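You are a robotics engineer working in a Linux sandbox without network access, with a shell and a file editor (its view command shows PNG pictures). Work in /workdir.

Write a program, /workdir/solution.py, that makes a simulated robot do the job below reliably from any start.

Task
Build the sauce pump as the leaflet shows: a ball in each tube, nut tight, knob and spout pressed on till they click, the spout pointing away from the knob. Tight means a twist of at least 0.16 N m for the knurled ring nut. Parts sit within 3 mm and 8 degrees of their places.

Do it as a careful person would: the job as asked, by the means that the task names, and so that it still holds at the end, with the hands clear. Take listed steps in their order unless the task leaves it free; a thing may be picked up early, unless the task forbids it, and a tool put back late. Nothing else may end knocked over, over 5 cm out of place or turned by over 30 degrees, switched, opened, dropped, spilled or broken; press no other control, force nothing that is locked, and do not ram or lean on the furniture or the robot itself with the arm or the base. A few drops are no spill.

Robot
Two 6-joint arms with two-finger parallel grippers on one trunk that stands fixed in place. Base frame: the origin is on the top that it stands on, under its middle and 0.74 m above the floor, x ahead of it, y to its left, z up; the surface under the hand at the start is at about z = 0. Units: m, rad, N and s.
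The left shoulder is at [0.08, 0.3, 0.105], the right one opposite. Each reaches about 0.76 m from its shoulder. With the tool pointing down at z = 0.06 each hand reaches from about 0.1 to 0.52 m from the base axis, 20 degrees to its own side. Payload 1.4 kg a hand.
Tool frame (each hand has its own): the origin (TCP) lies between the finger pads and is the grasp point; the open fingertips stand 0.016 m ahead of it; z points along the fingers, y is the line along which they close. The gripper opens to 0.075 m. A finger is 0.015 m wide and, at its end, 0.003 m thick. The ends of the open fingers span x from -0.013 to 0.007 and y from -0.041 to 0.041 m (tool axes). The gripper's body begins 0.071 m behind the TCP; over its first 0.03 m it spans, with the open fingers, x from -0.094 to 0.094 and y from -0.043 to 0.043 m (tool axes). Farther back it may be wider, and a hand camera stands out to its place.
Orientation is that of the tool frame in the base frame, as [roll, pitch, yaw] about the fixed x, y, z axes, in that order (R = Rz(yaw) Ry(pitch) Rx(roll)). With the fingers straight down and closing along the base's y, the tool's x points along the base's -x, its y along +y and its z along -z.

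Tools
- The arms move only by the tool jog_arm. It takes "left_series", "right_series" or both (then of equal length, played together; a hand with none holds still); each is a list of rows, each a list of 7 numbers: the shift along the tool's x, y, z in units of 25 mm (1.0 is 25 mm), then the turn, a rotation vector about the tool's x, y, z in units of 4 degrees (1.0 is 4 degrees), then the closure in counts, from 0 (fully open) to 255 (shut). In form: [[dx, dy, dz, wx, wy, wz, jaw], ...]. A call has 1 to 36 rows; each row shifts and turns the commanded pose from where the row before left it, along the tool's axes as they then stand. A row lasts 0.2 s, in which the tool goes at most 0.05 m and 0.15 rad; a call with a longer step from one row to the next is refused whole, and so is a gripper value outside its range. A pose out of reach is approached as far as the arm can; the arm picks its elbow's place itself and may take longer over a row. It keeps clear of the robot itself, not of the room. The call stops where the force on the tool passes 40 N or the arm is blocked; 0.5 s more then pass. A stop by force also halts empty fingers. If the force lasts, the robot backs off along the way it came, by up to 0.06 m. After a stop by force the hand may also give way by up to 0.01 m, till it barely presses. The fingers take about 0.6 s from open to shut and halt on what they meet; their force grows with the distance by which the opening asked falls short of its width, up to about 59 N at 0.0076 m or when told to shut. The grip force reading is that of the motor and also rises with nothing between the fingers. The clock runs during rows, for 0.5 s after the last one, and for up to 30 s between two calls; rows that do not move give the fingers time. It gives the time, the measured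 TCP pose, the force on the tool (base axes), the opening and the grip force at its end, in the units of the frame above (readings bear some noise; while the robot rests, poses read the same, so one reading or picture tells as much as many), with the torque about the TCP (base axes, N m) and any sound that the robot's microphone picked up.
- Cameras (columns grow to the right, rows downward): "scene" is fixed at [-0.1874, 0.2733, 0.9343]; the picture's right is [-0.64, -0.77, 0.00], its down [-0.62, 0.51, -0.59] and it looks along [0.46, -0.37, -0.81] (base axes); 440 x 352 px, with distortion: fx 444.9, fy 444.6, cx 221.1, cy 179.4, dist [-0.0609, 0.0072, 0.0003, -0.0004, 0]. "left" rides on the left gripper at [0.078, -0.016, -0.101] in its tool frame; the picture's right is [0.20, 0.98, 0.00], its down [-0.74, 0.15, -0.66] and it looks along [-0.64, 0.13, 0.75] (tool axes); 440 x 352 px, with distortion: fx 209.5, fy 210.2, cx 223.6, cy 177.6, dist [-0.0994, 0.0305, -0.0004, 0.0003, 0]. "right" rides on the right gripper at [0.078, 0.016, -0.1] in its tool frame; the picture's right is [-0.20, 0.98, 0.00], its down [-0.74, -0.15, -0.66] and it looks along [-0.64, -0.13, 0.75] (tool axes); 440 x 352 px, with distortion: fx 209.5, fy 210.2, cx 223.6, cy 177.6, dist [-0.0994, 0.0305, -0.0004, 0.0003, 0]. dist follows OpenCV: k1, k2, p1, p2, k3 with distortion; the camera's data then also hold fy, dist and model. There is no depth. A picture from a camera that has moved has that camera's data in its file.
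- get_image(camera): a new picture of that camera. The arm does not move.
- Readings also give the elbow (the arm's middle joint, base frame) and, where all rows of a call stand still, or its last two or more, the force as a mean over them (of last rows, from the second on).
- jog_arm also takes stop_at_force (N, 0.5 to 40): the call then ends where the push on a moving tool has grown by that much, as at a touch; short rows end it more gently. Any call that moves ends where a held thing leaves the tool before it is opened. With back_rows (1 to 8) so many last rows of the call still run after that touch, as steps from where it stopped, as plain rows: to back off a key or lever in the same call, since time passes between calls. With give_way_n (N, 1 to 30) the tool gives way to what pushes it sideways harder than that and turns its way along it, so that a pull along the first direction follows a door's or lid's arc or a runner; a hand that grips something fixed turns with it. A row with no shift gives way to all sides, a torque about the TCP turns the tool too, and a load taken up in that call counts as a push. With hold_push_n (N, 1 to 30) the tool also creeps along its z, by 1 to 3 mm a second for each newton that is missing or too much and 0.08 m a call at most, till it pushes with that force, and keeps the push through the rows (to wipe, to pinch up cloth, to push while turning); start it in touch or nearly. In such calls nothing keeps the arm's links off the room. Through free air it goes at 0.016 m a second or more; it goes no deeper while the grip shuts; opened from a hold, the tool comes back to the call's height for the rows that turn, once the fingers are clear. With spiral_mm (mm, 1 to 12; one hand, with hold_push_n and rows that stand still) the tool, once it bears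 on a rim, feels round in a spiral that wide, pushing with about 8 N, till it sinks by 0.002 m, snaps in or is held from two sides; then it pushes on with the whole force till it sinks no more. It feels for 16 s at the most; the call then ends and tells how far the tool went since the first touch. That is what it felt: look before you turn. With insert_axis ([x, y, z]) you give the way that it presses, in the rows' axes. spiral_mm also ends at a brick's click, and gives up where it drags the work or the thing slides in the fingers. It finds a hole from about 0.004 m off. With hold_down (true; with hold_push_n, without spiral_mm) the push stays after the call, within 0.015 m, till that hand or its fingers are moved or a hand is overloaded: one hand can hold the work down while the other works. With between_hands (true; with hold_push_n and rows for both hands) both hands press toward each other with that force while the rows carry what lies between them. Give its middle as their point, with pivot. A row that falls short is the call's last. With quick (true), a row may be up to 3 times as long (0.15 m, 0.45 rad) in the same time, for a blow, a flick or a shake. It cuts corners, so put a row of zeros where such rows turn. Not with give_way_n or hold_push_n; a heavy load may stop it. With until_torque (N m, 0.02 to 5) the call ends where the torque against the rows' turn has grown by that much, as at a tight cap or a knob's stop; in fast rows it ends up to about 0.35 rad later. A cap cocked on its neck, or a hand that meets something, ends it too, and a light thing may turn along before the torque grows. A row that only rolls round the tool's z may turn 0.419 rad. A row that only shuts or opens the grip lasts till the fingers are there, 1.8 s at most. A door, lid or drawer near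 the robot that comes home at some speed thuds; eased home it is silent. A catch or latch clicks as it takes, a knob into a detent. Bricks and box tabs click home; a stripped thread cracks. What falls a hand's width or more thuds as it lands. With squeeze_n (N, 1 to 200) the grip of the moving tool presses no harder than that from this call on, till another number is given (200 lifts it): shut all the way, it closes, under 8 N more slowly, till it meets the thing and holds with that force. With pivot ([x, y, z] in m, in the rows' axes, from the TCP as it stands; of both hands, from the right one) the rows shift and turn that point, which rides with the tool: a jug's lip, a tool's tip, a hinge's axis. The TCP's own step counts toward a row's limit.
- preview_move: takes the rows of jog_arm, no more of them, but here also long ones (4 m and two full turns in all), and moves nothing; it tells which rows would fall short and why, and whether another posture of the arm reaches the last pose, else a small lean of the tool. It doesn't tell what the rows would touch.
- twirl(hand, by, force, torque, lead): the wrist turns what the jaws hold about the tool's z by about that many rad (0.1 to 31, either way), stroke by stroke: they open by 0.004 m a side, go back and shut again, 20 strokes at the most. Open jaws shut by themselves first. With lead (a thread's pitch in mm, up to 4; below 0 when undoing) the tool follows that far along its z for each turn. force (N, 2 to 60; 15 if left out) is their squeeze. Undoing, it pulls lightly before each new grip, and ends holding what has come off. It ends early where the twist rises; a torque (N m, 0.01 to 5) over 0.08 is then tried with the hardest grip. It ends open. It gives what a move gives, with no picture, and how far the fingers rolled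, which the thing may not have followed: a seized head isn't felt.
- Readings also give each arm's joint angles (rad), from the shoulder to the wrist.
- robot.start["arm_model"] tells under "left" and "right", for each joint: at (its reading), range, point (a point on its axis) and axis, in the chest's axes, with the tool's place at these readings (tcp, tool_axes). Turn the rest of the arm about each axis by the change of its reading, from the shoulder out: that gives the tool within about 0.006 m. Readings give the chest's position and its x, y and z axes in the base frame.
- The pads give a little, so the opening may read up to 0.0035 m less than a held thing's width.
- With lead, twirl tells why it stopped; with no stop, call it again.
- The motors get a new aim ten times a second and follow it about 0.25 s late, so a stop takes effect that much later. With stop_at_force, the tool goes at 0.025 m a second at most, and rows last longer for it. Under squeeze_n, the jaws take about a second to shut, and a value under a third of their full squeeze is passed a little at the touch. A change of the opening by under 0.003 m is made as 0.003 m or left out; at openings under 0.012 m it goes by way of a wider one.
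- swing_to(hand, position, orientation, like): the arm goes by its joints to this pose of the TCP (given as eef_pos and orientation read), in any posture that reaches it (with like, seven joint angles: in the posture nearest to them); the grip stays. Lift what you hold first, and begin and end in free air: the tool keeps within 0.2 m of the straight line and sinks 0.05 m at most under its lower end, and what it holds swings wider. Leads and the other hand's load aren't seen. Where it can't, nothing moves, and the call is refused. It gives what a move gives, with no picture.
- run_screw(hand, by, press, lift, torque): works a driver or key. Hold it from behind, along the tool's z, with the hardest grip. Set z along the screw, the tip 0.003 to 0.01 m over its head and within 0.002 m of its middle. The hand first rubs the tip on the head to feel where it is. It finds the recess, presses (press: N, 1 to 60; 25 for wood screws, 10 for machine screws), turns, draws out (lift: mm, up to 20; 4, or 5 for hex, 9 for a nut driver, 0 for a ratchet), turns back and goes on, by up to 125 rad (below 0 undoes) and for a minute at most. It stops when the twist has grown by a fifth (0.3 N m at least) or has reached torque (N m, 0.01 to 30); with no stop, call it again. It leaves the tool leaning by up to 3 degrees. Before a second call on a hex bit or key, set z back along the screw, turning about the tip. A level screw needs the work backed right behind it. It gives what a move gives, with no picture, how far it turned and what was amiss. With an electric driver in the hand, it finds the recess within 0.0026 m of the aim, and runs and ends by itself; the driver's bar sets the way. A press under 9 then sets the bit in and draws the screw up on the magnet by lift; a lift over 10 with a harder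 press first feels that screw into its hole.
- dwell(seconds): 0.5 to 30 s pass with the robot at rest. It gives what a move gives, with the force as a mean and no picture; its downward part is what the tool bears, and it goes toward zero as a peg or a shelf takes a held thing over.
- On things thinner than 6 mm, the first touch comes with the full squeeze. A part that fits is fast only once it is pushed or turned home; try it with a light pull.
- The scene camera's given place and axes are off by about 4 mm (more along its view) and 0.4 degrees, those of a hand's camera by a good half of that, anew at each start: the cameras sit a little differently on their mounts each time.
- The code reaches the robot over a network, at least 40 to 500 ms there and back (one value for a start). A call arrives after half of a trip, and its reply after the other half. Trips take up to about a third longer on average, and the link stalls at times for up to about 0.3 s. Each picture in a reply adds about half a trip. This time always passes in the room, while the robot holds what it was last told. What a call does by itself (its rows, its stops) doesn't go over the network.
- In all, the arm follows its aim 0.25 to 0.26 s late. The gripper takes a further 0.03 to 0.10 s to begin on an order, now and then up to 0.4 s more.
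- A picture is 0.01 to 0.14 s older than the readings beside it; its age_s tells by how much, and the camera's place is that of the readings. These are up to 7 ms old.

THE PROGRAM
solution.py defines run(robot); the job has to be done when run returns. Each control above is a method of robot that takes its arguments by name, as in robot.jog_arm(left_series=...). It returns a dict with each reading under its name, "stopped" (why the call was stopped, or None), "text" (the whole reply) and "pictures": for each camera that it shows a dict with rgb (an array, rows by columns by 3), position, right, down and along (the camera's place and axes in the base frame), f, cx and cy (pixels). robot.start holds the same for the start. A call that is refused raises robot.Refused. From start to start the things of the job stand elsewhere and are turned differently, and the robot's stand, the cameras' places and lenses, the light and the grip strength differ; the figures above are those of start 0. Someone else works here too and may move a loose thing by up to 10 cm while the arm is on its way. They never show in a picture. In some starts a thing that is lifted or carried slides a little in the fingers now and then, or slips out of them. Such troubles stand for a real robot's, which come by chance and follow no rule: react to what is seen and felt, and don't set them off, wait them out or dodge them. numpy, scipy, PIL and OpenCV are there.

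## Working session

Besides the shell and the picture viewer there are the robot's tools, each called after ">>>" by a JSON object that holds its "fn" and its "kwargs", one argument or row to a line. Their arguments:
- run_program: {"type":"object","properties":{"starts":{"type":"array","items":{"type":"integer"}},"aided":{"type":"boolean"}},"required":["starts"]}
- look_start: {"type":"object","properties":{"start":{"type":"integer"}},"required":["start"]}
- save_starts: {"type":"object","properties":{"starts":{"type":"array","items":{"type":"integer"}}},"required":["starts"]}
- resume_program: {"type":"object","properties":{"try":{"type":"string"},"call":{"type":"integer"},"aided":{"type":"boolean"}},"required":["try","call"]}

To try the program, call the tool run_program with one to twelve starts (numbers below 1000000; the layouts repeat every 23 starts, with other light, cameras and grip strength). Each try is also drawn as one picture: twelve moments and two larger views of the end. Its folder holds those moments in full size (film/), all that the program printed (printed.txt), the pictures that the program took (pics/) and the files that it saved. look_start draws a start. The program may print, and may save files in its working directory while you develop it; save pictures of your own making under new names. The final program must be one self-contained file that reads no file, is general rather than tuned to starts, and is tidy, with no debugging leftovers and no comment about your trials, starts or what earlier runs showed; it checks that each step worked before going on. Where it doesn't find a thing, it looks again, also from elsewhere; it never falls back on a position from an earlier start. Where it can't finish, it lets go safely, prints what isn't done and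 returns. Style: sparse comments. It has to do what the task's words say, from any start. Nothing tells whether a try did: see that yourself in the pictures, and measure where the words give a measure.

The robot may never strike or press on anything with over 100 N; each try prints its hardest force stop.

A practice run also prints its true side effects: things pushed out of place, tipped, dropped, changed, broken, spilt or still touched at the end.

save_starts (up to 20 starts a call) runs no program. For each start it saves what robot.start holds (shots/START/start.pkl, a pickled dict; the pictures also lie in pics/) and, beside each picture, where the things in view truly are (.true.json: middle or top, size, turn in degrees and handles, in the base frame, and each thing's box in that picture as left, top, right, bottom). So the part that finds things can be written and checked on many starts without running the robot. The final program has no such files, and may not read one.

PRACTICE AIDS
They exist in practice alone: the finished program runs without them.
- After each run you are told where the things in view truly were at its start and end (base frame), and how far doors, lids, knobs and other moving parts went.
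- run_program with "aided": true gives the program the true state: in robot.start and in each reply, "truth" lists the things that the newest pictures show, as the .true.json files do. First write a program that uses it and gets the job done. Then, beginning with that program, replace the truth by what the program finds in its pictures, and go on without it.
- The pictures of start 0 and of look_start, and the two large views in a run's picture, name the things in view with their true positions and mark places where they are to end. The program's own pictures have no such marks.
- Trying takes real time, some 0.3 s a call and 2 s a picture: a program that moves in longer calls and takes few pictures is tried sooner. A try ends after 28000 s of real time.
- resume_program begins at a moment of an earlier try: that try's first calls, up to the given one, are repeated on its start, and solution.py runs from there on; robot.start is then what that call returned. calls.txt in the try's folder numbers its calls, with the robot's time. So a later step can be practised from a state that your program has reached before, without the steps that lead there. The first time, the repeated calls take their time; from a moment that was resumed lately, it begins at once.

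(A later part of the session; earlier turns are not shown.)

```bash
cd /workdir; cat src/80_find*
```

```text
# ---------------------------------------------------------------- finding things

CELLS = grid(np.arange(-0.1, 0.95, 0.02), np.arange(-0.9, 0.9, 0.02), [0])
PROP = Shape([block((-215, -96, 0), (215, 110, 5)), block((-215, 50, 255), (215, 60, 265))], step=10)
FIXTURES = [(Shape([skin], step=8), np.eye(4)) for skin in (
    lathe([(60, 0), (60, 55)]), lathe([(46, 0), (46, 100)]), lathe([(34, 0), (34, 300)], -20),
    *(block((20, y - 104, 0), (100, y + 104, 14)) for y in (-300, 300)),
    *(lathe([(45, 0), (45, 120)], 60, y) for y in (-300, 300)))]


def tint(view, table, colour):
    """How well each pixel has the colour, judged against the table's."""
    if colour == "steel":
        return view.matte / np.float32(255)
    if colour == "mirror":
        halos = cv2.dilate(view.glints, cv2.getStructuringElement(cv2.MORPH_ELLIPSE, (7, 7)))
        return np.clip((halos - 0.15) / 0.25, view.matte / np.float32(255), 1)
    red, light, blue = np.moveaxis(chroma(cv2.GaussianBlur(view.rgb, (0, 0), 0.8)) - table, -1, 0)

    def near(r, b):
        return np.exp(-((red - r) ** 2 + (blue - b) ** 2) / 0.009)

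    if colour == "red":
        return np.clip((red - 0.5) / 0.3, 0, 1)
    return near(*TAN) if colour == "tan" else near(0.11, 0.15) * np.clip((light + 0.2) / 0.3, 0, 1)


class Clues:
    """The edges and colours of a view that no known thing explains."""

    def __init__(self, view, kind, things, table):
        self.view, self.kind = view, kind
        taken, back = np.uint8(~view.free), inv(view.T)
        known = [(t.kind.shape, t.where()) for t in things if t.kind is not BOARD or kind is CROCK]
        for shape, T in view.others + FIXTURES + known + [(PROP, t.T) for t in things if t.kind is LEAFLET]:
            view.cover(taken, put(back @ T, shape.P), 3)
        rims = np.zeros_like(taken)
        for T in (t.T for t in things if t.kind is BOARD):
            uv = view.project(put(T, BOARD.shape.P[view.visible_edges(BOARD.shape, T, [])]))
            for spot in np.round(uv[view.sees(uv)]).astype(int).tolist():
                cv2.circle(rims, spot, 2, 1, -1)
        self.open = np.float32(taken == 0)
        self.tint = np.float32(tint(view, table, kind.colour) * self.open)
        self.field = np.float32(view.edge_field(kind.shape.layer) * (self.open * (rims == 0))[..., None])

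    def spots(self, heights):
        """Points at some of these heights that lie on the edges of coloured patches."""
        weights = (size(self.field) ** 2 * cv2.dilate(self.tint, np.ones((3, 3))) ** 2).ravel().astype(float) + 1e-12
        heights = heights[:int(5 * weights.sum()) + 1]
        pixel = RANDOM.choice(len(weights), len(heights), p=weights / weights.sum())
        rays = self.view.rays(np.c_[pixel % self.open.shape[1], pixel // self.open.shape[1]])
        far = (heights - self.view.T[2, 3]) / rays[:, 2]
        return (self.view.T[:3, 3] + rays * far[:, None])[(far > 0) & (far < 0.45 + 4 * self.kind.shape.radius)]

    def vote(self, P):
        uv = self.view.project(P)
        return pick(cv2.dilate(self.tint, np.ones((3, 3))) - 0.4 * self.open, uv)[:, 0] * self.view.sees(uv)

    def worth(self, T):
        """How much the view can tell of the kind at the poses T."""
        middle = put(inv(self.view.T) @ T, self.kind.shape.middle)
        inside = (abs(self.view.lens(middle) - [220, 125]) < [220, 125] + 200 * self.kind.shape.radius / size(middle)[:, None])
        return inside.all(1) * np.minimum((0.27 + 2 * self.kind.shape.radius) / size(middle), 1.15) ** 2

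    def rate(self, T, blur, points=48):
        """Over the samples of each pose: the share that shows, and the sums of edge and of colour found."""
        kind, M = self.kind, inv(self.view.T) @ T
        directions, index = np.unique(((inv(M)[:, :3, 3] - kind.shape.middle) @ DIRECTIONS.T).argmax(1), return_inverse=True)
        samples = np.array([kind.aspect(d)[:, :points] for d in directions])[index]
        edge, ahead, face, halo = np.moveaxis(self.view.lens(put(np.float32(M)[:, None], samples)), 1, 0)
        along = size(ahead - edge)
        along /= along.sum(1, keepdims=True) + 1e-9
        field = cv2.GaussianBlur(self.field, (0, 0), blur) * max(blur, 1.3)
        found = np.clip(-(pick(field, edge) * doubled(unit(ahead - edge))).sum(2), -0.5, 1)
        shown = pick(self.open, edge)[..., 0] * along
        smooth = cv2.GaussianBlur(self.tint - 0.5 * self.open, (0, 0), blur / 2)
        colour = (pick(smooth, face) - 0.6 * (pick(smooth, halo) + 0.5 * pick(self.open, halo))).mean((1, 2))
        return shown.sum(1), (found * along).sum(1), colour


def merit(clues, T, blur, points=48):
    total, weight = np.zeros(len(T)), np.full(len(T), 0.5)
    for clue in clues:
        worth = clue.worth(T)
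        i = np.flatnonzero(worth > 0.15)
        if len(i):
            shown, edge, colour = clue.rate(T[i], blur, points)
            total[i] += worth[i] * (edge - 0.25 * shown + 0.9 * colour)
            weight[i] += worth[i] * shown
    return total / np.sqrt(weight * (weight + 2))


def distinct(T, rest, score, keep, each):
    """The best poses, with at most so many of them in any one place and rest."""
    order = np.argsort(-score)[:200 * keep // each]
    cell = np.round(T[order, :2, 3] / 0.03) @ [1, 1000] + rest[order] / 10
    rank = np.tril(cell[:, None] == cell).sum(1)
    return order[rank <= each][:keep]


class Scout(Room):
    """Looks for the things."""

    def __init__(self, robot):
        super().__init__(robot)
        self.views, self.table, self.rim = [], {}, None

    def on_table(self, P):
        far = np.min([size(P[..., :2] - [0.06, 0.3 * arm.side]) for arm in self.arms], 0)
        inside = (P[..., :2] @ self.rim[:, :2].T + self.rim[:, 2]).max(-1) < -0.01
        for leaflet in self.all_of(LEAFLET):
            inside &= (self.before_wall(P) > 0.175) | (abs((P - leaflet.T[:3, 3]) @ leaflet.T[:3, 0]) > 0.24)
        return inside & (far > 0.08) & (size(P[..., :2]) > 0.068) & (P[..., 0] > 0.02) & (self.before_wall(P) > 0.08)

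    def note_table(self):
        """Learns the table's colour in each camera, and from that how far the table goes."""
        middle = (abs(CELLS[:, :2] - [0.3, 0]) < [0.2, 0.45]).all(1)
        seen = [(v, v.sees(v.project(CELLS)) & (size(CELLS - v.T[:3, 3]) < 0.9), chroma(pick(v.rgb, v.project(CELLS))))
                for v in self.views]
        for arm in {v.arm for v in self.views}:
            self.table[arm] = np.median(np.vstack([c[ok & middle] for v, ok, c in seen if v.arm is arm]), 0)
        votes = sum(ok * np.where(size((c - self.table[v.arm])[:, ::2]) < 0.07, 1, -1) for v, ok, c in seen)
        top = cv2.morphologyEx(np.uint8(votes > 0).reshape(len(np.unique(CELLS[:, 0])), -1), cv2.MORPH_OPEN, np.ones((3, 3)))
        self.rim = ConvexHull(CELLS[(top.ravel() > 0) | middle, :2]).equations

    def part_from_ground(self, views):
        for board in self.all_of(BOARD):
            for view in views:
                view.part_from_ground(self.table[view.arm], board.T)

    def hunt(self, kind, views, skip, near, shun, count, finest):
        """The likeliest poses of a kind in the views, best first, each with its merit."""
        known = [t for t in self.things if t is not skip and not t.missed_in]
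        clues = [Clues(view, kind, known, self.table[view.arm]) for view in views]
        boards = [t.T for t in known if t.kind is BOARD]
        taken = cKDTree(np.vstack([TRUNK[:1, :2]] + [put(t.where(), t.kind.points)[:, :2] for t in known if t.kind is not BOARD]))
        odds = np.array([0.5] + [0.5 / (len(kind.rests) - 1)] * (len(kind.rests) - 1) if len(kind.rests) > 1 else [1])

        def grounded(T, lift):
            middle = put(T, kind.shape.middle)
            inside = sum(([0.12, 0.065] - abs(put(inv(B), middle)[:, :2])).min(1) for B in boards) - (not boards)
            lift = np.clip(lift, 0.01 * (inside > kind.shape.radius), 0.016 * (inside > -0.015) * (kind.shape.radius < 0.07))
            T[:, 2, 3] += lift - put(T, kind.corners)[..., 2].min(1) * (kind is not LEAFLET) - T[:, 2, 3] * (kind is LEAFLET)
            return T, lift

        def allowed(T):
            middle = put(T, kind.shape.middle)
            for crock in (t.T for t in known if t.kind is CROCK):
                middle[(abs(put(inv(crock), middle)[:, :2]) < [0.072, 0.047]).all(1)] = 0
            for board in boards * (kind is BALL):
                middle[(size(put(inv(board), middle)[:, None, :2] * 1000 - PEGS[:, :2]) < PEGS[:, 2] + 4).any(1)] = 0
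            for spout in (t.T for t in known if t.kind is SPOUT and kind is BALL):
                middle[size((middle - put(spout, SPOUT_TIP))[:, :2]) < 0.018] = 0  # the dark tip looks like a ball
            for place in shun:
                middle[size((middle - place)[:, :2]) < 0.012] = 0
            apart = 0.016 if kind is BALL and near is None else 0.0055 * kind.lathed  # and so do shadows
            good = self.on_table(middle) & (taken.query(middle[:, :2], distance_upper_bound=0.02)[0] > apart)
            return good & (near is None or size(middle[:, :2] - near[0][:2]) < near[1])

        rest = RANDOM.choice(len(odds), count, p=odds)
        T = about(2, RANDOM.uniform(0, 2 * np.pi, count)) @ kind.rests[rest]
        T = nudge(T, RANDOM.normal(size=(count, 6)) * kind.wobble[rest, None] * [0, 0, 0, 1, 1, 0])
        T[:, 2, 3] = -put(T, kind.corners)[..., 2].min(1)
        P = put(T, RANDOM.choice(kind.shape.P, (count, 1)))[:, 0]
        spots = np.vstack([clue.spots(P[:, 2] + 0.01 * RANDOM.integers(2, size=count) * bool(boards)) for clue in clues])
        spots = spots[self.on_table(spots) & (near is None or size(spots[:, :2] - near[0][:2]) < near[1] + kind.shape.radius)]
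        votes = np.maximum(sum(clue.vote(spots) for clue in clues), 0) ** 2 if len(spots) else np.zeros(1)
        if not votes.any():
            return []
        spots, order = RANDOM.choice(spots, count, p=votes / votes.sum()), np.argsort(P[:, 2])
        i = order[np.searchsorted(P[order, 2], spots[:, 2] - RANDOM.uniform(0, 0.01, count)).clip(0, count - 1)]
        i = np.where(RANDOM.random(count) < 0.3, np.arange(count), i)
        (T, lift), rest = grounded(shift(*(spots - P[i])[:, :2].T) @ T[i], RANDOM.choice([0, 0.01], count)), rest[i]
        coarsest = float(np.clip(kind.shape.radius * 70, 1.3, 7))
        for stage, keep in enumerate((150, 80, 50, 30, 20, 5)):
            blur = coarsest * (finest / coarsest) ** (stage / 5)
            score = merit(clues, T, blur, 24 if stage == 0 else 48) - 10 * ~allowed(T)
            best = distinct(T, rest, score, keep, max(keep // 8, 1))
            if keep == 5:
                return [(score[i], T[i], kind.wobble[rest[i]]) for i in best]
            i = np.r_[best, RANDOM.choice(best, 1000)]
            step = RANDOM.normal(size=(len(i), 6)) * blur * 0.0016 * RANDOM.uniform(0.3, 1, (len(i), 1))
            step[:len(best)] = 0
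            step[:, 3:] /= kind.shape.radius * 0.7
            step[:, 3:5] *= kind.wobble[rest[i], None] > 0
            centre = shift(*kind.shape.middle)
            (T, lift), rest = grounded(nudge(T[i] @ centre, step) @ inv(centre), lift[i] + step[:, 2]), rest[i]

    def confirm(self, kind, T, wobble, views, skip=None, spread=0.0):
        """Fits a pose that the hunt gave. Returns the share of the outline found, its length, and the fitted pose."""
        others = [(t.kind.shape, t.where()) for t in self.things if t is not skip and not t.missed_in]
        hull = put(T, kind.hull)
        views = sorted(views, key=lambda v: -v.sees(v.project(hull)).mean() / size(hull.mean(0) - v.T[:3, 3]) ** 2)[:5]
        turn = 0.003 / kind.shape.radius
        spans = np.r_[[0.003 + spread / 4] * 3, [turn * (wobble > 0) + 0.001 + spread] * 2, turn + spread]
        own = doubt(T, spans, hull.mean(0))
        camera = [doubt(T, np.repeat([0.0007, 0.002], 3), v.T[:3, 3]) for v in views]
        S = np.kron(np.ones((len(views),) * 2), own) + block_diag(*camera)
        x, _, _, support, length, _ = fit([(v, kind.shape, T, others) for v in views], S)
        return support @ length / (length.sum() + 1e-9), length.sum(), nudge(T, length @ x / (length.sum() + 1e-9))

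    def best_guess(self, kind, views, skip=None, near=None, shun=(), spread=0.0, count=8000):
        """Merit, share of the outline found, pose and wobble of the best find. Things mostly stand upright."""
        finds = [(0.0, 0.0, None, 0.0)]
        for score, T, wobble in self.hunt(kind, views, skip, near, shun, count, 3 if spread else 1.2)[:2 + len(kind.rests)]:
            support, length, fitted = self.confirm(kind, T, wobble, views, skip, spread)
            if score > 0.02 and length > 30:
                finds.append((score, support, T if spread else fitted, wobble))
        return max(finds, key=lambda find: find[0] + find[1] + 0.08 * (find[2] is not None and kind.stands(find[2])))

    def rest(self, thing, T, across):
        """Takes a thing to lie on the table or the board, at about T."""
        kind = thing.kind
        if size(T[:3, 3] - thing.T[:3, 3]) > 0.01:
            thing.blind_spots = []
        T, turn = kind.head_up(T), 0.0 if kind.lathed else across / kind.shape.radius
        if kind.stands(T):
            ground = self.ground(T[:3, 3], 0.015 if T[2, 3] > 0.005 else -0.004) * (kind is not BOARD)
            T = shift(T[0, 3], T[1, 3], ground) @ about(2, yaw(T))
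            spans = resting(across, turn) if kind.shape.radius > 0.035 else [across, across, 0.001, 0.01, 0.01, 0]
            self.reset(thing, T, spans)
        else:
            self.reset(thing, T, np.repeat([across, across / kind.shape.radius], 3), put(T, kind.shape.middle))
            self.weigh_down(thing)

    def lose(self, thing):
        """Takes a thing off the table in mind, to be hunted for near where it was."""
        self.reset(thing, shift(*thing.T[:2, 3], -1), resting(0))
        thing.missed_in = self.views[-1]

    def look(self, arm, focus=None):
        """Takes a picture and measures all that shows in it. Tells whether the thing in focus is there."""
        view = self.photograph(arm)
        self.part_from_ground([view])
        if arm.held is not None:
            self.loosen([arm.held], [0.0003, 0.0001, 0.0003, 0.005, 0.01, 0.005], np.zeros(3))
        apart = [t for t in self.things if t is focus or t.hand is not None]
        seen = self.observe(view, [t for t in self.things if t not in apart])
        for thing in apart:
            seen.update(self.observe(view, [thing]))
        if focus is not None and focus.hand is None and focus not in self.built:
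            turn = 0.08 * (not focus.kind.lathed)
            spans = resting(0.005, turn) if lean(focus.T) < 0.12 else np.repeat([0.004, 0.08], 3)
            if self.refit(view, [focus], spans, put(focus.T, focus.kind.shape.middle)):
                seen[focus] = True
        for board in self.all_of(BOARD):
            share, length = self.share(view, [board])
            if share < BOARD.least and length > 300 and self.refit(view, [board], resting(0.004, 0.04)):
                seen[board] = True
        verdicts = {t: there for t, there in seen.items() if t.hand is None and t.kind is not LEAFLET and t not in self.built}
        share, length = self.share(view, self.pump())
        if length > 200 and any(t in seen for t in self.built):
            verdicts[self.built[0]] = share > 0.22
        for thing, there in verdicts.items():
            if there:
                thing.missed_in = None
            else:
                thing.miss(view)
        self.views = self.views[-39:] + [view]
        return seen.get(focus)

    def pump(self):
        """The crock and all that rides in it."""
        return [thing for thing in self.built if thing.hand is None]

    def coverage(self, view, cameras, cells):
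        """How well cameras like that of the view, at these poses, show the cells."""
        Q, eye = put(inv(cameras), cells), cameras[..., None, :3, 3]
        good = view.sees(view.lens(Q)) * np.minimum(0.27 / np.maximum(Q[..., 2], 0.01), 1) ** 2
        for crock in self.all_of(CROCK):
            for z in (0.03, 0.07, CROCK_TOP):
                P = put(inv(crock.T), cells + (eye - cells) * z / eye[..., 2:])
                good = good * ((abs(P[..., :2]) > [0.08, 0.055]).any(-1) | (cells[:, 2] > 0.1))
        return good * np.minimum(unit(eye - cells)[..., 2] / 0.75, 1) ** 2

    def look_at(self, cells, need, near=0.24, far=0.4, arms=None, focus=None):
        """Moves to where the cells show best, as weighted by their need, and looks."""
        options = []
        for arm in arms or [a for a in self.arms if a.usable]:
            q, cameras = self.outlooks(arm, cells[RANDOM.choice(len(cells), 300, p=need / need.sum())], near, far, 8000)
            high = np.flatnonzero(arm.frames(q)[3][:, 2, 3] > TALLEST + 0.04)[:300]
            gain = self.coverage(arm.first_view, cameras[high], cells) @ need
            gain *= 1 if arm.held is None else 0.01 / max(arm.held.kind.shape.radius, 0.02)
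            gain *= (1 if arm.parked else 1.3) / (1 + 0.4 * size((q[high] - arm.q) * SWEEP))
            order = np.argsort(-gain)
            i = self.first_clear(arm, q[high[order]], 0.02, TALLEST)
            if i is not None:
                options.append((gain[order[i]], arm, q[high[order[i]]]))
        if not options:
            raise Trouble("no camera gets a view")
        _, arm, q = max(options, key=lambda option: option[0])
        self.park(self.other(arm))
        self.travel(arm, q)
        return self.look(arm, focus)

    def look_over(self, thing, T):
        """Looks from a new side at the place of a thing at T."""
        corners, radius = put(T, thing.kind.corners), thing.kind.shape.radius
        return self.look_at(corners, np.ones(len(corners)), 0.2 + radius, 0.3 + radius, focus=thing)

    def explore(self, views, near=None, arms=None):
        """Looks at what the views have shown least of."""
        cells = CELLS[self.on_table(CELLS) & (self.before_wall(CELLS) > 0.15)]
        reach = np.min([size(cells[:, :2] - [0.06, 0.3 * a.side]) for a in arms or self.arms], 0)
        need = np.where((reach < 0.58) & (abs(cells[:, 1] + 0.12) < 0.54) & (cells[:, 0] > 0.07), 1, 0.05)
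        if near is not None:
            need = np.exp(-(size(cells[:, :2] - near[0][:2]) / near[1]) ** 2)
        for view in views:
            need = need * (1 - 0.6 * self.coverage(view, view.T, cells))
        most = np.argsort(-need)[:600]
        self.look_at(cells[most], need[most] + 1e-9, arms=arms)

    def locate(self, thing, since, near=None, tries=12):
        """Finds a loose thing in the views from the given one on, with more of them till it is sure."""
        kind, eyed = thing.kind, []
        for attempt in range(tries):
            views = self.views[self.views.index(since) if since in self.views else 0:]
            shun = [P for P in eyed if attempt < 7 and (size(np.array(eyed) - P) < 0.008).sum() > 1]
            score, support, T, _ = self.best_guess(kind, views, thing, near, shun, count=5000 if kind.lathed else 10000)
            sureness = score + support - kind.least
            looks = sum(T is not None and size(put(T, kind.shape.middle) - P) < 0.008 for P in eyed)
            if support > kind.least + 0.03 and sureness > (0.42, 0.33, 0.25)[min(looks, 2)] * (1.3 if kind is BALL else 1):
                self.rest(thing, T, 0.003)
                thing.missed_in = None
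                if kind in (LID, BOARD):
                    self.turn_about(thing, views)
                return
            with contextlib.suppress(Trouble):
                if sureness > 0.1 and looks < 3 and attempt % 4 < 3:
                    eyed.append(put(T, kind.shape.middle))
                    self.look_over(thing, T)
                else:
                    self.explore(views, near)
            if near is not None and attempt > 2:
                near = near[0], near[1] * 1.3
        raise Trouble(f"the {kind.name} is not to be found")

    def reconsider(self, thing):
        """Tells whether the newest view shows a round thing in another rest than was thought, and takes that rest."""
        kind, views = thing.kind, self.views[-1:]
        if not kind.lathed or len(kind.rests) == 1 or thing in self.built:
            return False
        if lean(thing.T) < 0.12 and self.share(views[0], [thing])[0] > 0.45:
            return False
        _, support, T, _ = self.best_guess(kind, views, thing, (put(thing.T, kind.shape.middle), 0.015), count=3000)
        if T is None or abs(lean(kind.head_up(T)) - lean(thing.T)) < 0.35:
            return False
        if support < max(self.confirm(kind, thing.T, lean(thing.T), views, thing)[0], 0.35) + 0.1 * (not kind.stands(T)):
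            return False
        self.rest(thing, T, 0.003)
        return True

    def landmark(self, kind, views):
        """Finds a large thing in a single view, for which the arm need not be calibrated."""
        def amount(view):
            below = view.rays(grid(np.arange(2, ROWS, 5), np.arange(2, 440, 5))[:, ::-1])[:, 2] < -0.3
            return Clues(view, kind, self.things, self.table[view.arm]).tint[2::5, 2::5].ravel() @ below

        finds = [self.best_guess(kind, [view], spread=0.04, count=5000) for view in sorted(views, key=amount)[-7:]]
        finds = [(score * support ** 2, T) for score, support, T, _ in finds if score > 0.1 and support > 0.45]
        if finds:
            weights, T = (np.array(part) for part in zip(*finds))
            apart = size(T[:, None, :2, 3] - T[:, :2, 3]) + 0.2 * abs(np.sin(yaw(T)[:, None] - yaw(T)))
            self.add(kind, T[(np.exp(-(apart / 0.05) ** 2) @ weights).argmax()], resting(0.025, 0.08))
        return bool(finds)

    def agreement(self, thing, T, views):
        """How many pixels of the outline the views would confirm if the thing lay at T, less those they would not."""
        shape, others = thing.kind.shape, [(t.kind.shape, t.where()) for t in self.things if t is not thing]
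        return sum(view.confirms(shape, T, view.visible_edges(shape, T, others)) @ [1, -0.2] for view in views)

    def presence(self, view, thing, spans):
        """The share of a thing's outline that is found, less that of the outlines of the pump that it ought to hide."""
        shape, rest = thing.kind.shape, [(t.kind.shape, t.T) for t in self.pump() if t is not thing]
        T = nudge(thing.T, fit([(view, shape, thing.T, rest)], doubt(thing.T, spans))[0][0])
        own = view.visible_edges(shape, T, rest)
        (found, length), behind = view.confirms(shape, T, own), np.array([2.0, 10.0])
        if length < 40:
            return 0.0
        outline = cKDTree(view.project(put(T, shape.P[own])))
        for other in rest:
            i = view.visible_edges(*other, [each for each in rest if each is not other])
            P = put(other[1], other[0].P[i])
            behind += view.confirms(*other, i[view.hidden(P, [(shape, T)]) & (outline.query(view.project(P))[0] > 2)])
        return found / length - behind[0] / behind[1]

    def turn_about(self, thing, views):
        """Settles which way round a nearly symmetric thing lies. Tells whether it had to be turned."""
        turned = thing.T @ about(2, np.pi)
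        wrong = self.agreement(thing, turned, views) > self.agreement(thing, thing.T, views)
        if wrong:
            thing.T = turned
        return wrong

    def look_round(self, arm):
        for heading, tilt in ((0, 0.8), (0.6, 0.8), (1.1, 0.6)):
            q = self.stance(arm, heading, tilt)
            if self.first_clear(arm, q[None], 0.02, TALLEST) is not None:
                with contextlib.suppress(Trouble):
                    self.travel(arm, q)
                    self.views.append(self.photograph(arm))
                    if arm.first_view is None:
                        arm.first_view, arm.usable = self.views[-1], True
                        self.sight_fingers(arm.first_view)
        self.note_table()

    def survey(self):
        left, right = self.arms
        for arm in self.arms:
            self.park(arm)
        self.things, self.views = [], []
        self.unlearn()
        self.look_round(left)
        self.landmark(LEAFLET, self.views)
        self.park(left)
        self.look_round(right)
        for arm, count in ((right, 8), (left, 4)):
            for _ in range(count * arm.usable):
                with contextlib.suppress(Trouble):
                    self.explore(self.views, arms=[arm])
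        self.note_table()
        self.chart()

    def chart(self):
        for kind in (BOARD, LEAFLET):
            if not self.all_of(kind) and not self.landmark(kind, self.views):
                raise Trouble(f"the {kind.name} is not to be found")
        self.calibrate(self.views)
        self.part_from_ground(self.views)
        for kind in (CROCK, KNOB, LID):
            score, support, T, _ = self.best_guess(kind, self.views)
            if score > 0.3 and support > kind.least:
                self.rest(self.add(kind, T, resting(0)), T, 0.003)
        for _ in range(2):
            self.calibrate(self.views)
            if not any([self.turn_about(t, self.views) for t in self.things if t.kind in (BOARD, LID)]):
                break
        self.note_table()
        self.part_from_ground(self.views)
        self.things = self.things[:2]
        for kind in (CROCK, KNOB, LID, BODY, PLUNGER, NUT, COLLAR, COLLAR, SPOUT, SPRING, BALL, BALL):
            self.locate(self.add(kind, shift(z=-1), resting(0)), None)
            if kind in (LID, NUT):
                self.review(self.views)
        crock = self.all_of(CROCK)[0]
        with contextlib.suppress(Trouble):
            self.look_over(crock, crock.T)
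```

```bash
cd /workdir; cat src/70_room* src/60_belief*
```

```text
# ---------------------------------------------------------------- moving about

TRUNK = np.array([[0, 0, 0.01, 0.056], [0, 0, 0.035, 0.058], [0, 0, 0.07, 0.048]]
                 + [[0.022 - 0.3 * z, 0, z, 0.024] for z in np.arange(0.1, 0.66, 0.02)]
                 + [[-0.05, y * side, 0.02, 0.05] for y in (0.1, 0.15, 0.2, 0.25) for side in (-1, 1)]
                 + [[0.06, y + aside, 0.06 - 0.35 * abs(aside), 0.05] for y in (-0.3, 0.3) for aside in (-0.07, 0, 0.07)])
PARKING = (-0.4, 0, 0.4, 0.8)
TALLEST = 0.135


class Room(Belief):
    """Plans moves that keep clear of the things, the furniture and the robot."""

    def before_wall(self, P):
        """How far the points are in front of the leaflet's prop, behind which nothing is known."""
        room = np.ones(P.shape[:-1])
        for leaflet in self.all_of(LEAFLET):
            room = 0.09 - (P - leaflet.T[:3, 3]) @ leaflet.T[:3, 1]
        return room

    def obstacles(self, arm, moved=None, parked=False):
        """A function that gives the clearance of the arm and its load at rows of joint readings.

        moved: other poses for some of the things, or None for those that are to be left out.
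        parked: whether the other arm will have been parked by then.
        """
        poses = {t: t.T for t in self.things if t.hand is None} | (moved or {})
        points = [put(T, t.kind.points) for t, T in poses.items() if T is not None]
        tree = cKDTree(np.vstack(points + [[[0, 0, -1]]]), balanced_tree=False)
        other = self.other(arm)
        posture = self.stance(other, PARKING[0]) if parked and other.usable and not other.parked else other.q
        spheres, sizes, n = other.balls(posture, other.width)
        robot = np.vstack([TRUNK, np.c_[spheres, np.maximum(sizes, 0.01) + 0.03][np.r_[:n:9, n:len(sizes)]]])
        robot_tree = cKDTree(robot[:, :3])

        def clearance(q, opening=None, load=None, floor=0.0, tips=0.0):
            """floor: a height to stay above. tips: how much nearer to the ground the fingers may come."""
            centres, radii, fingers = arm.balls(q, max(arm.width, arm.opening()) if opening is None else opening)
            is_finger = np.arange(len(radii)) < fingers
            radii = radii + 0.005 * ~is_finger + 0.002 * (is_finger & (radii > 0.006))
            upper_arm = size(centres[:, -7:, None] - centres[:, None, [0, fingers // 2, -19, -15]]).min(1)
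            shoulder = size(centres[:, :-14] - centres[:, -7:-6]) - radii[:-14] - 0.05
            folded = np.minimum((upper_arm - [0.08, 0.08, 0.08, 0.1]).min(1), shoulder.min(1))
            height = centres[..., 2] - np.maximum(self.ground(centres) - tips * is_finger, np.c_[floor] - tips)
            if load is not None:
                carried = put(arm.frames(q)[3], load)
                centres, radii = np.concatenate([carried, centres], 1), np.r_[np.full(len(load), 0.002), radii]
                height = np.c_[carried[..., 2] - 0.5 * np.c_[floor], height]
            room = np.minimum(tree.query(centres, distance_upper_bound=0.08)[0], self.before_wall(centres))
            far, i = robot_tree.query(centres[:, :-7], 2, distance_upper_bound=0.15)
            far = (far - np.r_[robot[:, 3], 0][i]).min(2) - 0.008
            room[:, :-7] = np.minimum(room[:, :-7], np.minimum(far, height[:, :-7]))
            return np.minimum((room - radii).min(1), folded)

        return clearance

    def route(self, arm, goal):
        """The corners of a short free way through random postures. Away from its ends it stays above all parts."""
        clearance, load = self.obstacles(arm), arm.load()
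        nodes = ends = np.array([arm.goal, goal])
        at_ends, tools = clearance(ends, load=load) - 0.002, arm.frames(ends)[3]
        lowest = put(tools, np.zeros((1, 3)) if load is None else load)[..., 2].min(1)

        def margins(q):
            """The clearance at each of the joint readings, unless their nearness to an end excuses it."""
            away = size((arm.frames(q)[3][:, None, :3, 3] - tools[:, :3, 3])[..., :2])
            room = clearance(q, load=load, floor=np.clip((lowest - 0.1 + 1.2 * away).min(1), 0, TALLEST - 0.01))
            room[room >= (at_ends + 0.15 * size((q[:, None] - ends) * SWEEP)).min(1)] = np.inf
            return np.where(leeway(q) > min(0.02, leeway(ends).min() - 0.01), room, -1)

        def least(a, b):
            q = np.linspace(a, b, int(size((b - a) * SWEEP) / 0.012) + 4)
            rough = margins(q[np.r_[2:len(q):7, -3]]).min()
            return rough if rough < 0.008 else margins(q).min()

        tested = {}
        for stray, margin in ((0, 0.018), (0.12, 0.018), (0.25, 0.015), (0.45, 0.012), (0.3, 0.009), (0.8, 0.009), (0.2, 0.004)):
            mix = np.clip(RANDOM.uniform(-0.4, 1.4, (90, 1)), 0, 1)
            q = ends[0] + mix * (ends[1] - ends[0]) + stray * RANDOM.normal([0, -0.9, 0, 0, 0, 0], 0.7, (90, 6))
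            if not stray:
                leaned = ends[:, None] - np.outer([0.12, 0.25, 0.45], [0, 1, 0, -0.2, 0, 0])
                steps = np.array([0.03, 0.07, 0.12])
                backed = np.hstack([shift(z=steps) @ tools[:, None], tools[:, None] @ shift(z=-steps[:2])])
                q = np.hstack([leaned, arm.solve(backed)]).reshape(-1, 6)
                q = q[np.isfinite(q).all(1)]
            nodes = np.vstack([nodes, q[margins(q) > margin][:18]])
            cost = size((nodes[:, None] - nodes) * SWEEP) + 0.03
            for (a, b), room in tested.items():
                cost[a, b] = cost[b, a] = cost[a, b] * (room > margin)
            for _ in range(130):
                before, way = dijkstra(cost, indices=0, return_predecessors=True)[1], [1]
                if before[1] < 0:
                    break
                while way[0]:
                    way.insert(0, before[way[0]])
                for a, b in sorted(zip(way, way[1:]), key=min):
                    if (a, b) not in tested:
                        tested[a, b] = least(nodes[a], nodes[b])
                    if tested[a, b] <= margin:
                        cost[a, b] = cost[b, a] = 0
                        break
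                else:
                    return nodes[way]
        raise Trouble(f"the {arm.name} arm finds no free way")

    def travel(self, arm, goal, settle=False):
        arm.aim_known &= abs(arm.bias).max() < 0.025
        arm.synchronise()
        corners, path = self.route(arm, goal), []
        speed = 1.0 if arm.held is None else 0.7
        for a, b in zip(corners, corners[1:]):
            rows = int(max(size((b - a) * SWEEP) / 0.05, size(b - a) / 0.15) / speed) + 1
            t = np.linspace(0, 1, rows + 2)[1:]
            path.append(a + np.outer(t - np.sin(2 * np.pi * t) / 14, b - a))
        arm.parked, arm.bias = False, arm.bias / 2
        arm.trail = []
        try:
            arm.drive(np.vstack(path), settle=settle)
        finally:
            arm.trail = [arm.goal[None]]
        arm.synchronise()

    def park(self, arm):
        if arm.usable and not arm.parked:
            q = np.array([self.stance(arm, heading) for heading in PARKING])
            self.travel(arm, q[self.first_clear(arm, q, 0.03) or 0])
            arm.parked = True

    def outlooks(self, arm, targets, near, far, n=1500):
        """Random joint readings that put one of the targets into the clear part of the picture, and the cameras."""
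        targets = targets[RANDOM.integers(len(targets), size=n)]
        heading = np.arctan2(targets[:, 1] - 0.3 * arm.side, targets[:, 0] - 0.06)
        a = RANDOM.uniform([-0.7, 1.6, -1, -2], [0.7, 3.3, 1, 2], (n, 4)).T
        camera = about(2, heading + a[0]) @ about(1, a[1]) @ about(0, a[2]) @ about(2, a[3]) @ arm.eye()
        spot = unit(RANDOM.uniform([-0.3, -0.6, 1], [0.3, -0.35, 1], (n, 3))) * RANDOM.uniform(near, far, (n, 1))
        camera[:, :3, 3] = targets - (camera[:, :3, :3] @ spot[..., None])[..., 0]
        q = arm.solve(camera @ inv(arm.eye()), exact=False)
        good = leeway(q) > 0.06
        return q[good], camera[good]

    def first_clear(self, arm, q, margin, floor=0.0):
        """The index of the first of the joint readings that has this margin, with the other arm parked."""
        clearance = self.obstacles(arm, parked=True)
        for first in range(0, min(len(q), 200), 20):
            good = np.flatnonzero(clearance(q[first:first + 20], load=arm.load(), floor=floor) > margin)
            if len(good):
                return first + good[0]
        return None

    def stance(self, arm, heading, tilt=0.45, reach=0.2, height=0.25):
        """A posture with the hand drawn in over the arm's foot; a positive heading is toward the middle."""
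        T = shift(0.06, 0.3 * arm.side) @ about(2, -arm.side * heading) @ shift(reach, 0, height) @ about(1, np.pi - tilt)
        return joints(arm.side, T)


# ---------------------------------------------------------------- what is known

def doubt(T, spans, point=None):
    """The covariance of a nudge of T, from spans along and about the axes through a point."""
    G = np.eye(6) if point is None else lever(T[:3, 3] - point)
    return G @ np.diag(np.square(spans)) @ G.T


def resting(across, turn=0.0):
    return [across, across, 0.0002, 0.002, 0.002, turn]


class Belief:
    """A Kalman filter over the errors of both arms and the poses of all things."""

    def __init__(self, robot):
        self.robot, self.things, self.built = robot, [], []
        self.arms = [Arm(robot, "left"), Arm(robot, "right")]
        self.slots = {arm: np.arange(len(DOUBT)) + k * len(DOUBT) for k, arm in enumerate(self.arms)}
        self.P = np.diag(np.tile(DOUBT, 2) ** 2)
        for arm in self.arms:
            self.update(self.arm_slopes(arm)[0][:3], np.eye(3) / 0.005 ** 2, np.zeros(3))
        self.unlearned = self.P.copy()

    def other(self, arm):
        return self.arms[arm is self.arms[0]]

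    def all_of(self, kind):
        return [t for t in self.things if t.kind is kind]

    def add(self, kind, T, spans):
        thing = Thing(kind, T)
        self.slots[thing] = np.arange(6) + len(self.P)
        self.P = np.pad(self.P, (0, 6))
        self.things.append(thing)
        self.reset(thing, T, spans)
        return thing

    def reset(self, thing, T, spans, point=None):
        i = self.slots[thing]
        thing.T, self.P[i], self.P[:, i] = T, 0, 0
        self.P[np.ix_(i, i)] = doubt(T, spans, point)

    def loosen(self, things, spans, point=None):
        """Allows for the things having moved as one."""
        point = things[0].T[:3, 3] if point is None else point
        i = np.concatenate([self.slots[t] for t in things])
        G = np.vstack([lever(t.T[:3, 3] - point) for t in things])
        self.P[np.ix_(i, i)] += G @ np.diag(np.square(spans)) @ G.T

    def snapshot(self):
        return self.P.copy(), [arm.errors.copy() for arm in self.arms], [thing.T for thing in self.things]

    def restore(self, snapshot):
        self.P, errors, poses = snapshot
        for arm, each in zip(self.arms, errors):
            arm.errors = each
        for thing, T in zip(self.things, poses):
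            thing.T = T

    def age(self, arm):
        """The errors that go with an arm's posture fade as it moves."""
        for name, far in (("drift", size(arm.travelled) / 0.8), ("slack", arm.travelled / 0.006)):
            i, keep = self.slots[arm][SLOT[name]], np.exp(-far) * np.ones(6)
            arm.errors[SLOT[name]] *= keep
            self.P[i] *= keep[:, None]
            self.P[:, i] *= keep
            self.P[i, i] += (1 - keep ** 2) * DOUBT[SLOT[name]] ** 2
        arm.travelled = np.zeros(6)

    def arm_slopes(self, arm):
        """How the state nudges an arm's tool and its camera."""
        errors = arm.errors + np.vstack([np.zeros(len(DOUBT)), np.eye(len(DOUBT)) * 1e-5])
        tool = arm.tool(errors)
        slopes = np.zeros((2, 6, len(self.P)))
        for A, T in zip(slopes, (tool, tool @ arm.eye(errors))):
            A[:, self.slots[arm]] = gap(T[0], T[1:]).T / 1e-5
        return slopes

    def slopes(self, thing):
        A = np.zeros((6, len(self.P)))
        if thing.hand is None:
            A[:, self.slots[thing]] = np.eye(6)
            return A
        R = thing.hand.tool()[:3, :3]
        A[:, self.slots[thing]] = np.kron(np.eye(2), R)
        return A + lever(R @ thing.T[:3, 3]) @ self.arm_slopes(thing.hand)[0]

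    def update(self, A, H, g):
        cross = self.P @ A.T
        gain = cross @ np.linalg.inv(np.eye(len(A)) + H @ A @ cross)
        self.P -= gain @ H @ cross.T
        self.P = (self.P + self.P.T) / 2
        x = gain @ g
        for arm in self.arms:
            arm.errors += x[self.slots[arm]]
        for thing in self.things:
            step, axis = x[self.slots[thing]], thing.T[:3, 2] * thing.kind.lathed
            thing.T = nudge(thing.T, np.r_[step[:3], step[3:] - axis * (axis @ step[3:])])

    def photograph(self, arm):
        reply = self.robot.get_image(camera=arm.name)
        picture = reply["pictures"][arm.name]
        arm.listen(reply)
        arm.now_at(joints(arm.side, seen_pose(picture) @ inv(arm.mount)))
        for each in self.arms:
            self.age(each)
        return View(picture, arm, self.other(arm).solids())

    def unlearn(self):
        self.P = np.pad(self.unlearned, (0, len(self.P) - len(self.unlearned)))
        for arm in self.arms:
            arm.errors = np.zeros(len(DOUBT))
            if arm.usable:
                self.sight_fingers(arm.first_view)

    def sight_fingers(self, view):
        """Finds from the fingers' outlines how the camera sits on its mount."""
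        arm, camera = view.arm, view.T
        pair = Shape([put(shift(y=T[1, 3] * 1000), rings) for rings, (_, T) in zip(FINGER_RINGS, view.fingers)])
        pair.sharp[:] = False
        view.T, view.free, others, view.others = arm.eye(), np.ones_like(view.free), view.others, []
        view.free[ROWS - 16:] = False
        A = np.zeros((6, len(self.P)))
        A[:, self.slots[arm][SLOT["mount"]]] = -lever(-view.T[:3, 3])
        _, H, g, support, _, _ = fit([(view, pair, np.eye(4), [])], A @ self.P @ A.T)
        if support[0] > 0.3:
            self.update(A, H[0], g[0])
        view.T, view.others = camera, others
        view.mask_fingers()

    def observe(self, view, things, sure=0):
        """Measures things in the arm's present view. Tells which are there and which are plainly not.

        If they are sure to be there, it takes the best of that many fits.
        """
        arm, solids = view.arm, {t: (t.kind.shape, t.where()) for t in self.things}
        view.T, view.found = arm.tool() @ arm.eye(), 0.0
        things = [t for t in things if view.sees(view.project(put(t.where(), t.kind.hull))).mean() > 0.1
                  and (t.kind is not SPRING or t.hand is None or arm.parked)  # what shows through the coils misleads
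                  and size(t.where()[:3, 3] - view.T[:3, 3]) < 0.25 + 12 * t.kind.shape.radius]
        if not things:
            return {}
        camera = self.arm_slopes(arm)[1]
        A = np.array([self.slopes(t) - lever(t.where()[:3, 3] - view.T[:3, 3]) @ camera for t in things])
        items = [(view, *solids[t], [solids[other] for other in solids if other is not t]) for t in things]
        fits = [fit(items, np.vstack(A) @ self.P @ np.vstack(A).T) for _ in range(max(sure, 1))]
        _, H, g, support, length, blur = max(fits, key=lambda each: (each[3] - 0.15) @ each[4])
        good = (support > [t.kind.least for t in things]) & (length > 20)
        if blur > 5 and not sure and (support * length)[good].sum() < 0.35 * length.sum() + 7 * blur:
            good[:] = False
        if good.any():
            self.update(np.vstack(A[good]), block_diag(*H[good]), g[good].ravel())
            view.T, view.found = arm.tool() @ arm.eye(), (support ** 2 * length)[good].sum()
        verdicts = {}
        for thing, ok, share, shown in zip(things, good, support, length):
            view.shares[thing] = share, shown
            middle, radius = put(thing.where(), thing.kind.shape.middle), thing.kind.shape.radius
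            far = size(middle - view.T[:3, 3])
            plain = shown > min(850 * radius / far, 300) and far < 0.28 + 2 * radius
            if thing.kind is BALL:
                plain = plain and view.glint(view.project(middle), view.f[0] * radius / far) < 0.3
            if ok or (plain and share < 0.5 * thing.kind.least):
                verdicts[thing] = bool(ok)
        return verdicts

    def share(self, view, things):
        """How much of the things' outlines the view has confirmed, and their length in pixels."""
        support, length = np.reshape([view.shares.get(thing, (0, 0)) for thing in things], (-1, 2)).T
        return support @ length / (length.sum() + 1e-9), length.sum()

    def ground(self, P, margin=0.006):
        height = np.zeros(P.shape[:-1])
        for board in self.all_of(BOARD):
            height += 0.01 * (abs((P - board.T[:3, 3]) @ board.T[:3, :2]) < np.add([0.12, 0.065], margin)).all(-1)
        return height

    def weigh_down(self, thing, play=0.0012):
        """Makes use of a thing that lies aslant beside the board having to touch the table."""
        P = put(thing.T, thing.kind.corners)
        low = P[P[:, 2].argmin()]
        aslant = thing.hand is None and lean(thing.T) > 0.12
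        if aslant and abs(low[2]) < 0.015 and not self.ground(np.array([low, P.mean(0)])).any():
            self.update((lever(low - thing.T[:3, 3]) @ self.slopes(thing))[2:3], np.eye(1) / play ** 2, -low[2:] / play ** 2)

    def refit(self, view, things, spans, point=None, margin=0.08, farthest=0.03):
        """Fits things anew as if they had moved as one, and keeps the outcome if it is clearly better."""
        before, kept, first, share = self.snapshot(), (dict(view.shares), view.T), things[0].T, self.share(view, things)[0]
        point = first[:3, 3] if point is None else point
        self.loosen(things, spans, point)
        self.weigh_down(things[0])
        found = any(self.observe(view, things, 1 if share > 0.5 else 3).values())
        moved = size(put(things[0].T @ inv(first), point) - point)
        if found and moved < farthest and self.share(view, things)[0] > max(share + 0.08, things[0].kind.least + margin):
            return True
        self.restore(before)
        view.shares, view.T = kept
        return False

    def review(self, views):
        """Measures all things in earlier views."""
        for view in views:
            arm = view.arm
            now = arm.q, arm.way
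            arm.now_at(view.q)
            arm.way = view.way
            self.age(arm)
            self.observe(view, self.things)
            arm.now_at(now[0])
            arm.way = now[1]

    def calibrate(self, views):
        """Fits the arms and the standing things anew to the views, in several orders, and keeps the best outcome."""
        outcomes, poses = [], [t.T for t in self.things]
        shown = np.array([sum(v.sees(v.project(put(t.T, t.kind.hull))).mean() for t in self.things) for v in views])
        for attempt in range(4):
            self.unlearn()
            for thing, T in zip(self.things, poses):
                self.reset(thing, T, resting(0.02, 0.07 * (not thing.kind.lathed)))
            order = [views[i] for i in np.argsort(-shown * RANDOM.uniform(1 - 0.3 * attempt, 1, len(views)))]
            self.review(order)
            self.review([view for view in order if not view.found] + order[:4])
            outcomes.append((sum(view.found for view in views), self.snapshot()))
        self.restore(max(outcomes, key=lambda outcome: outcome[0])[1])
        self.review(views)
```

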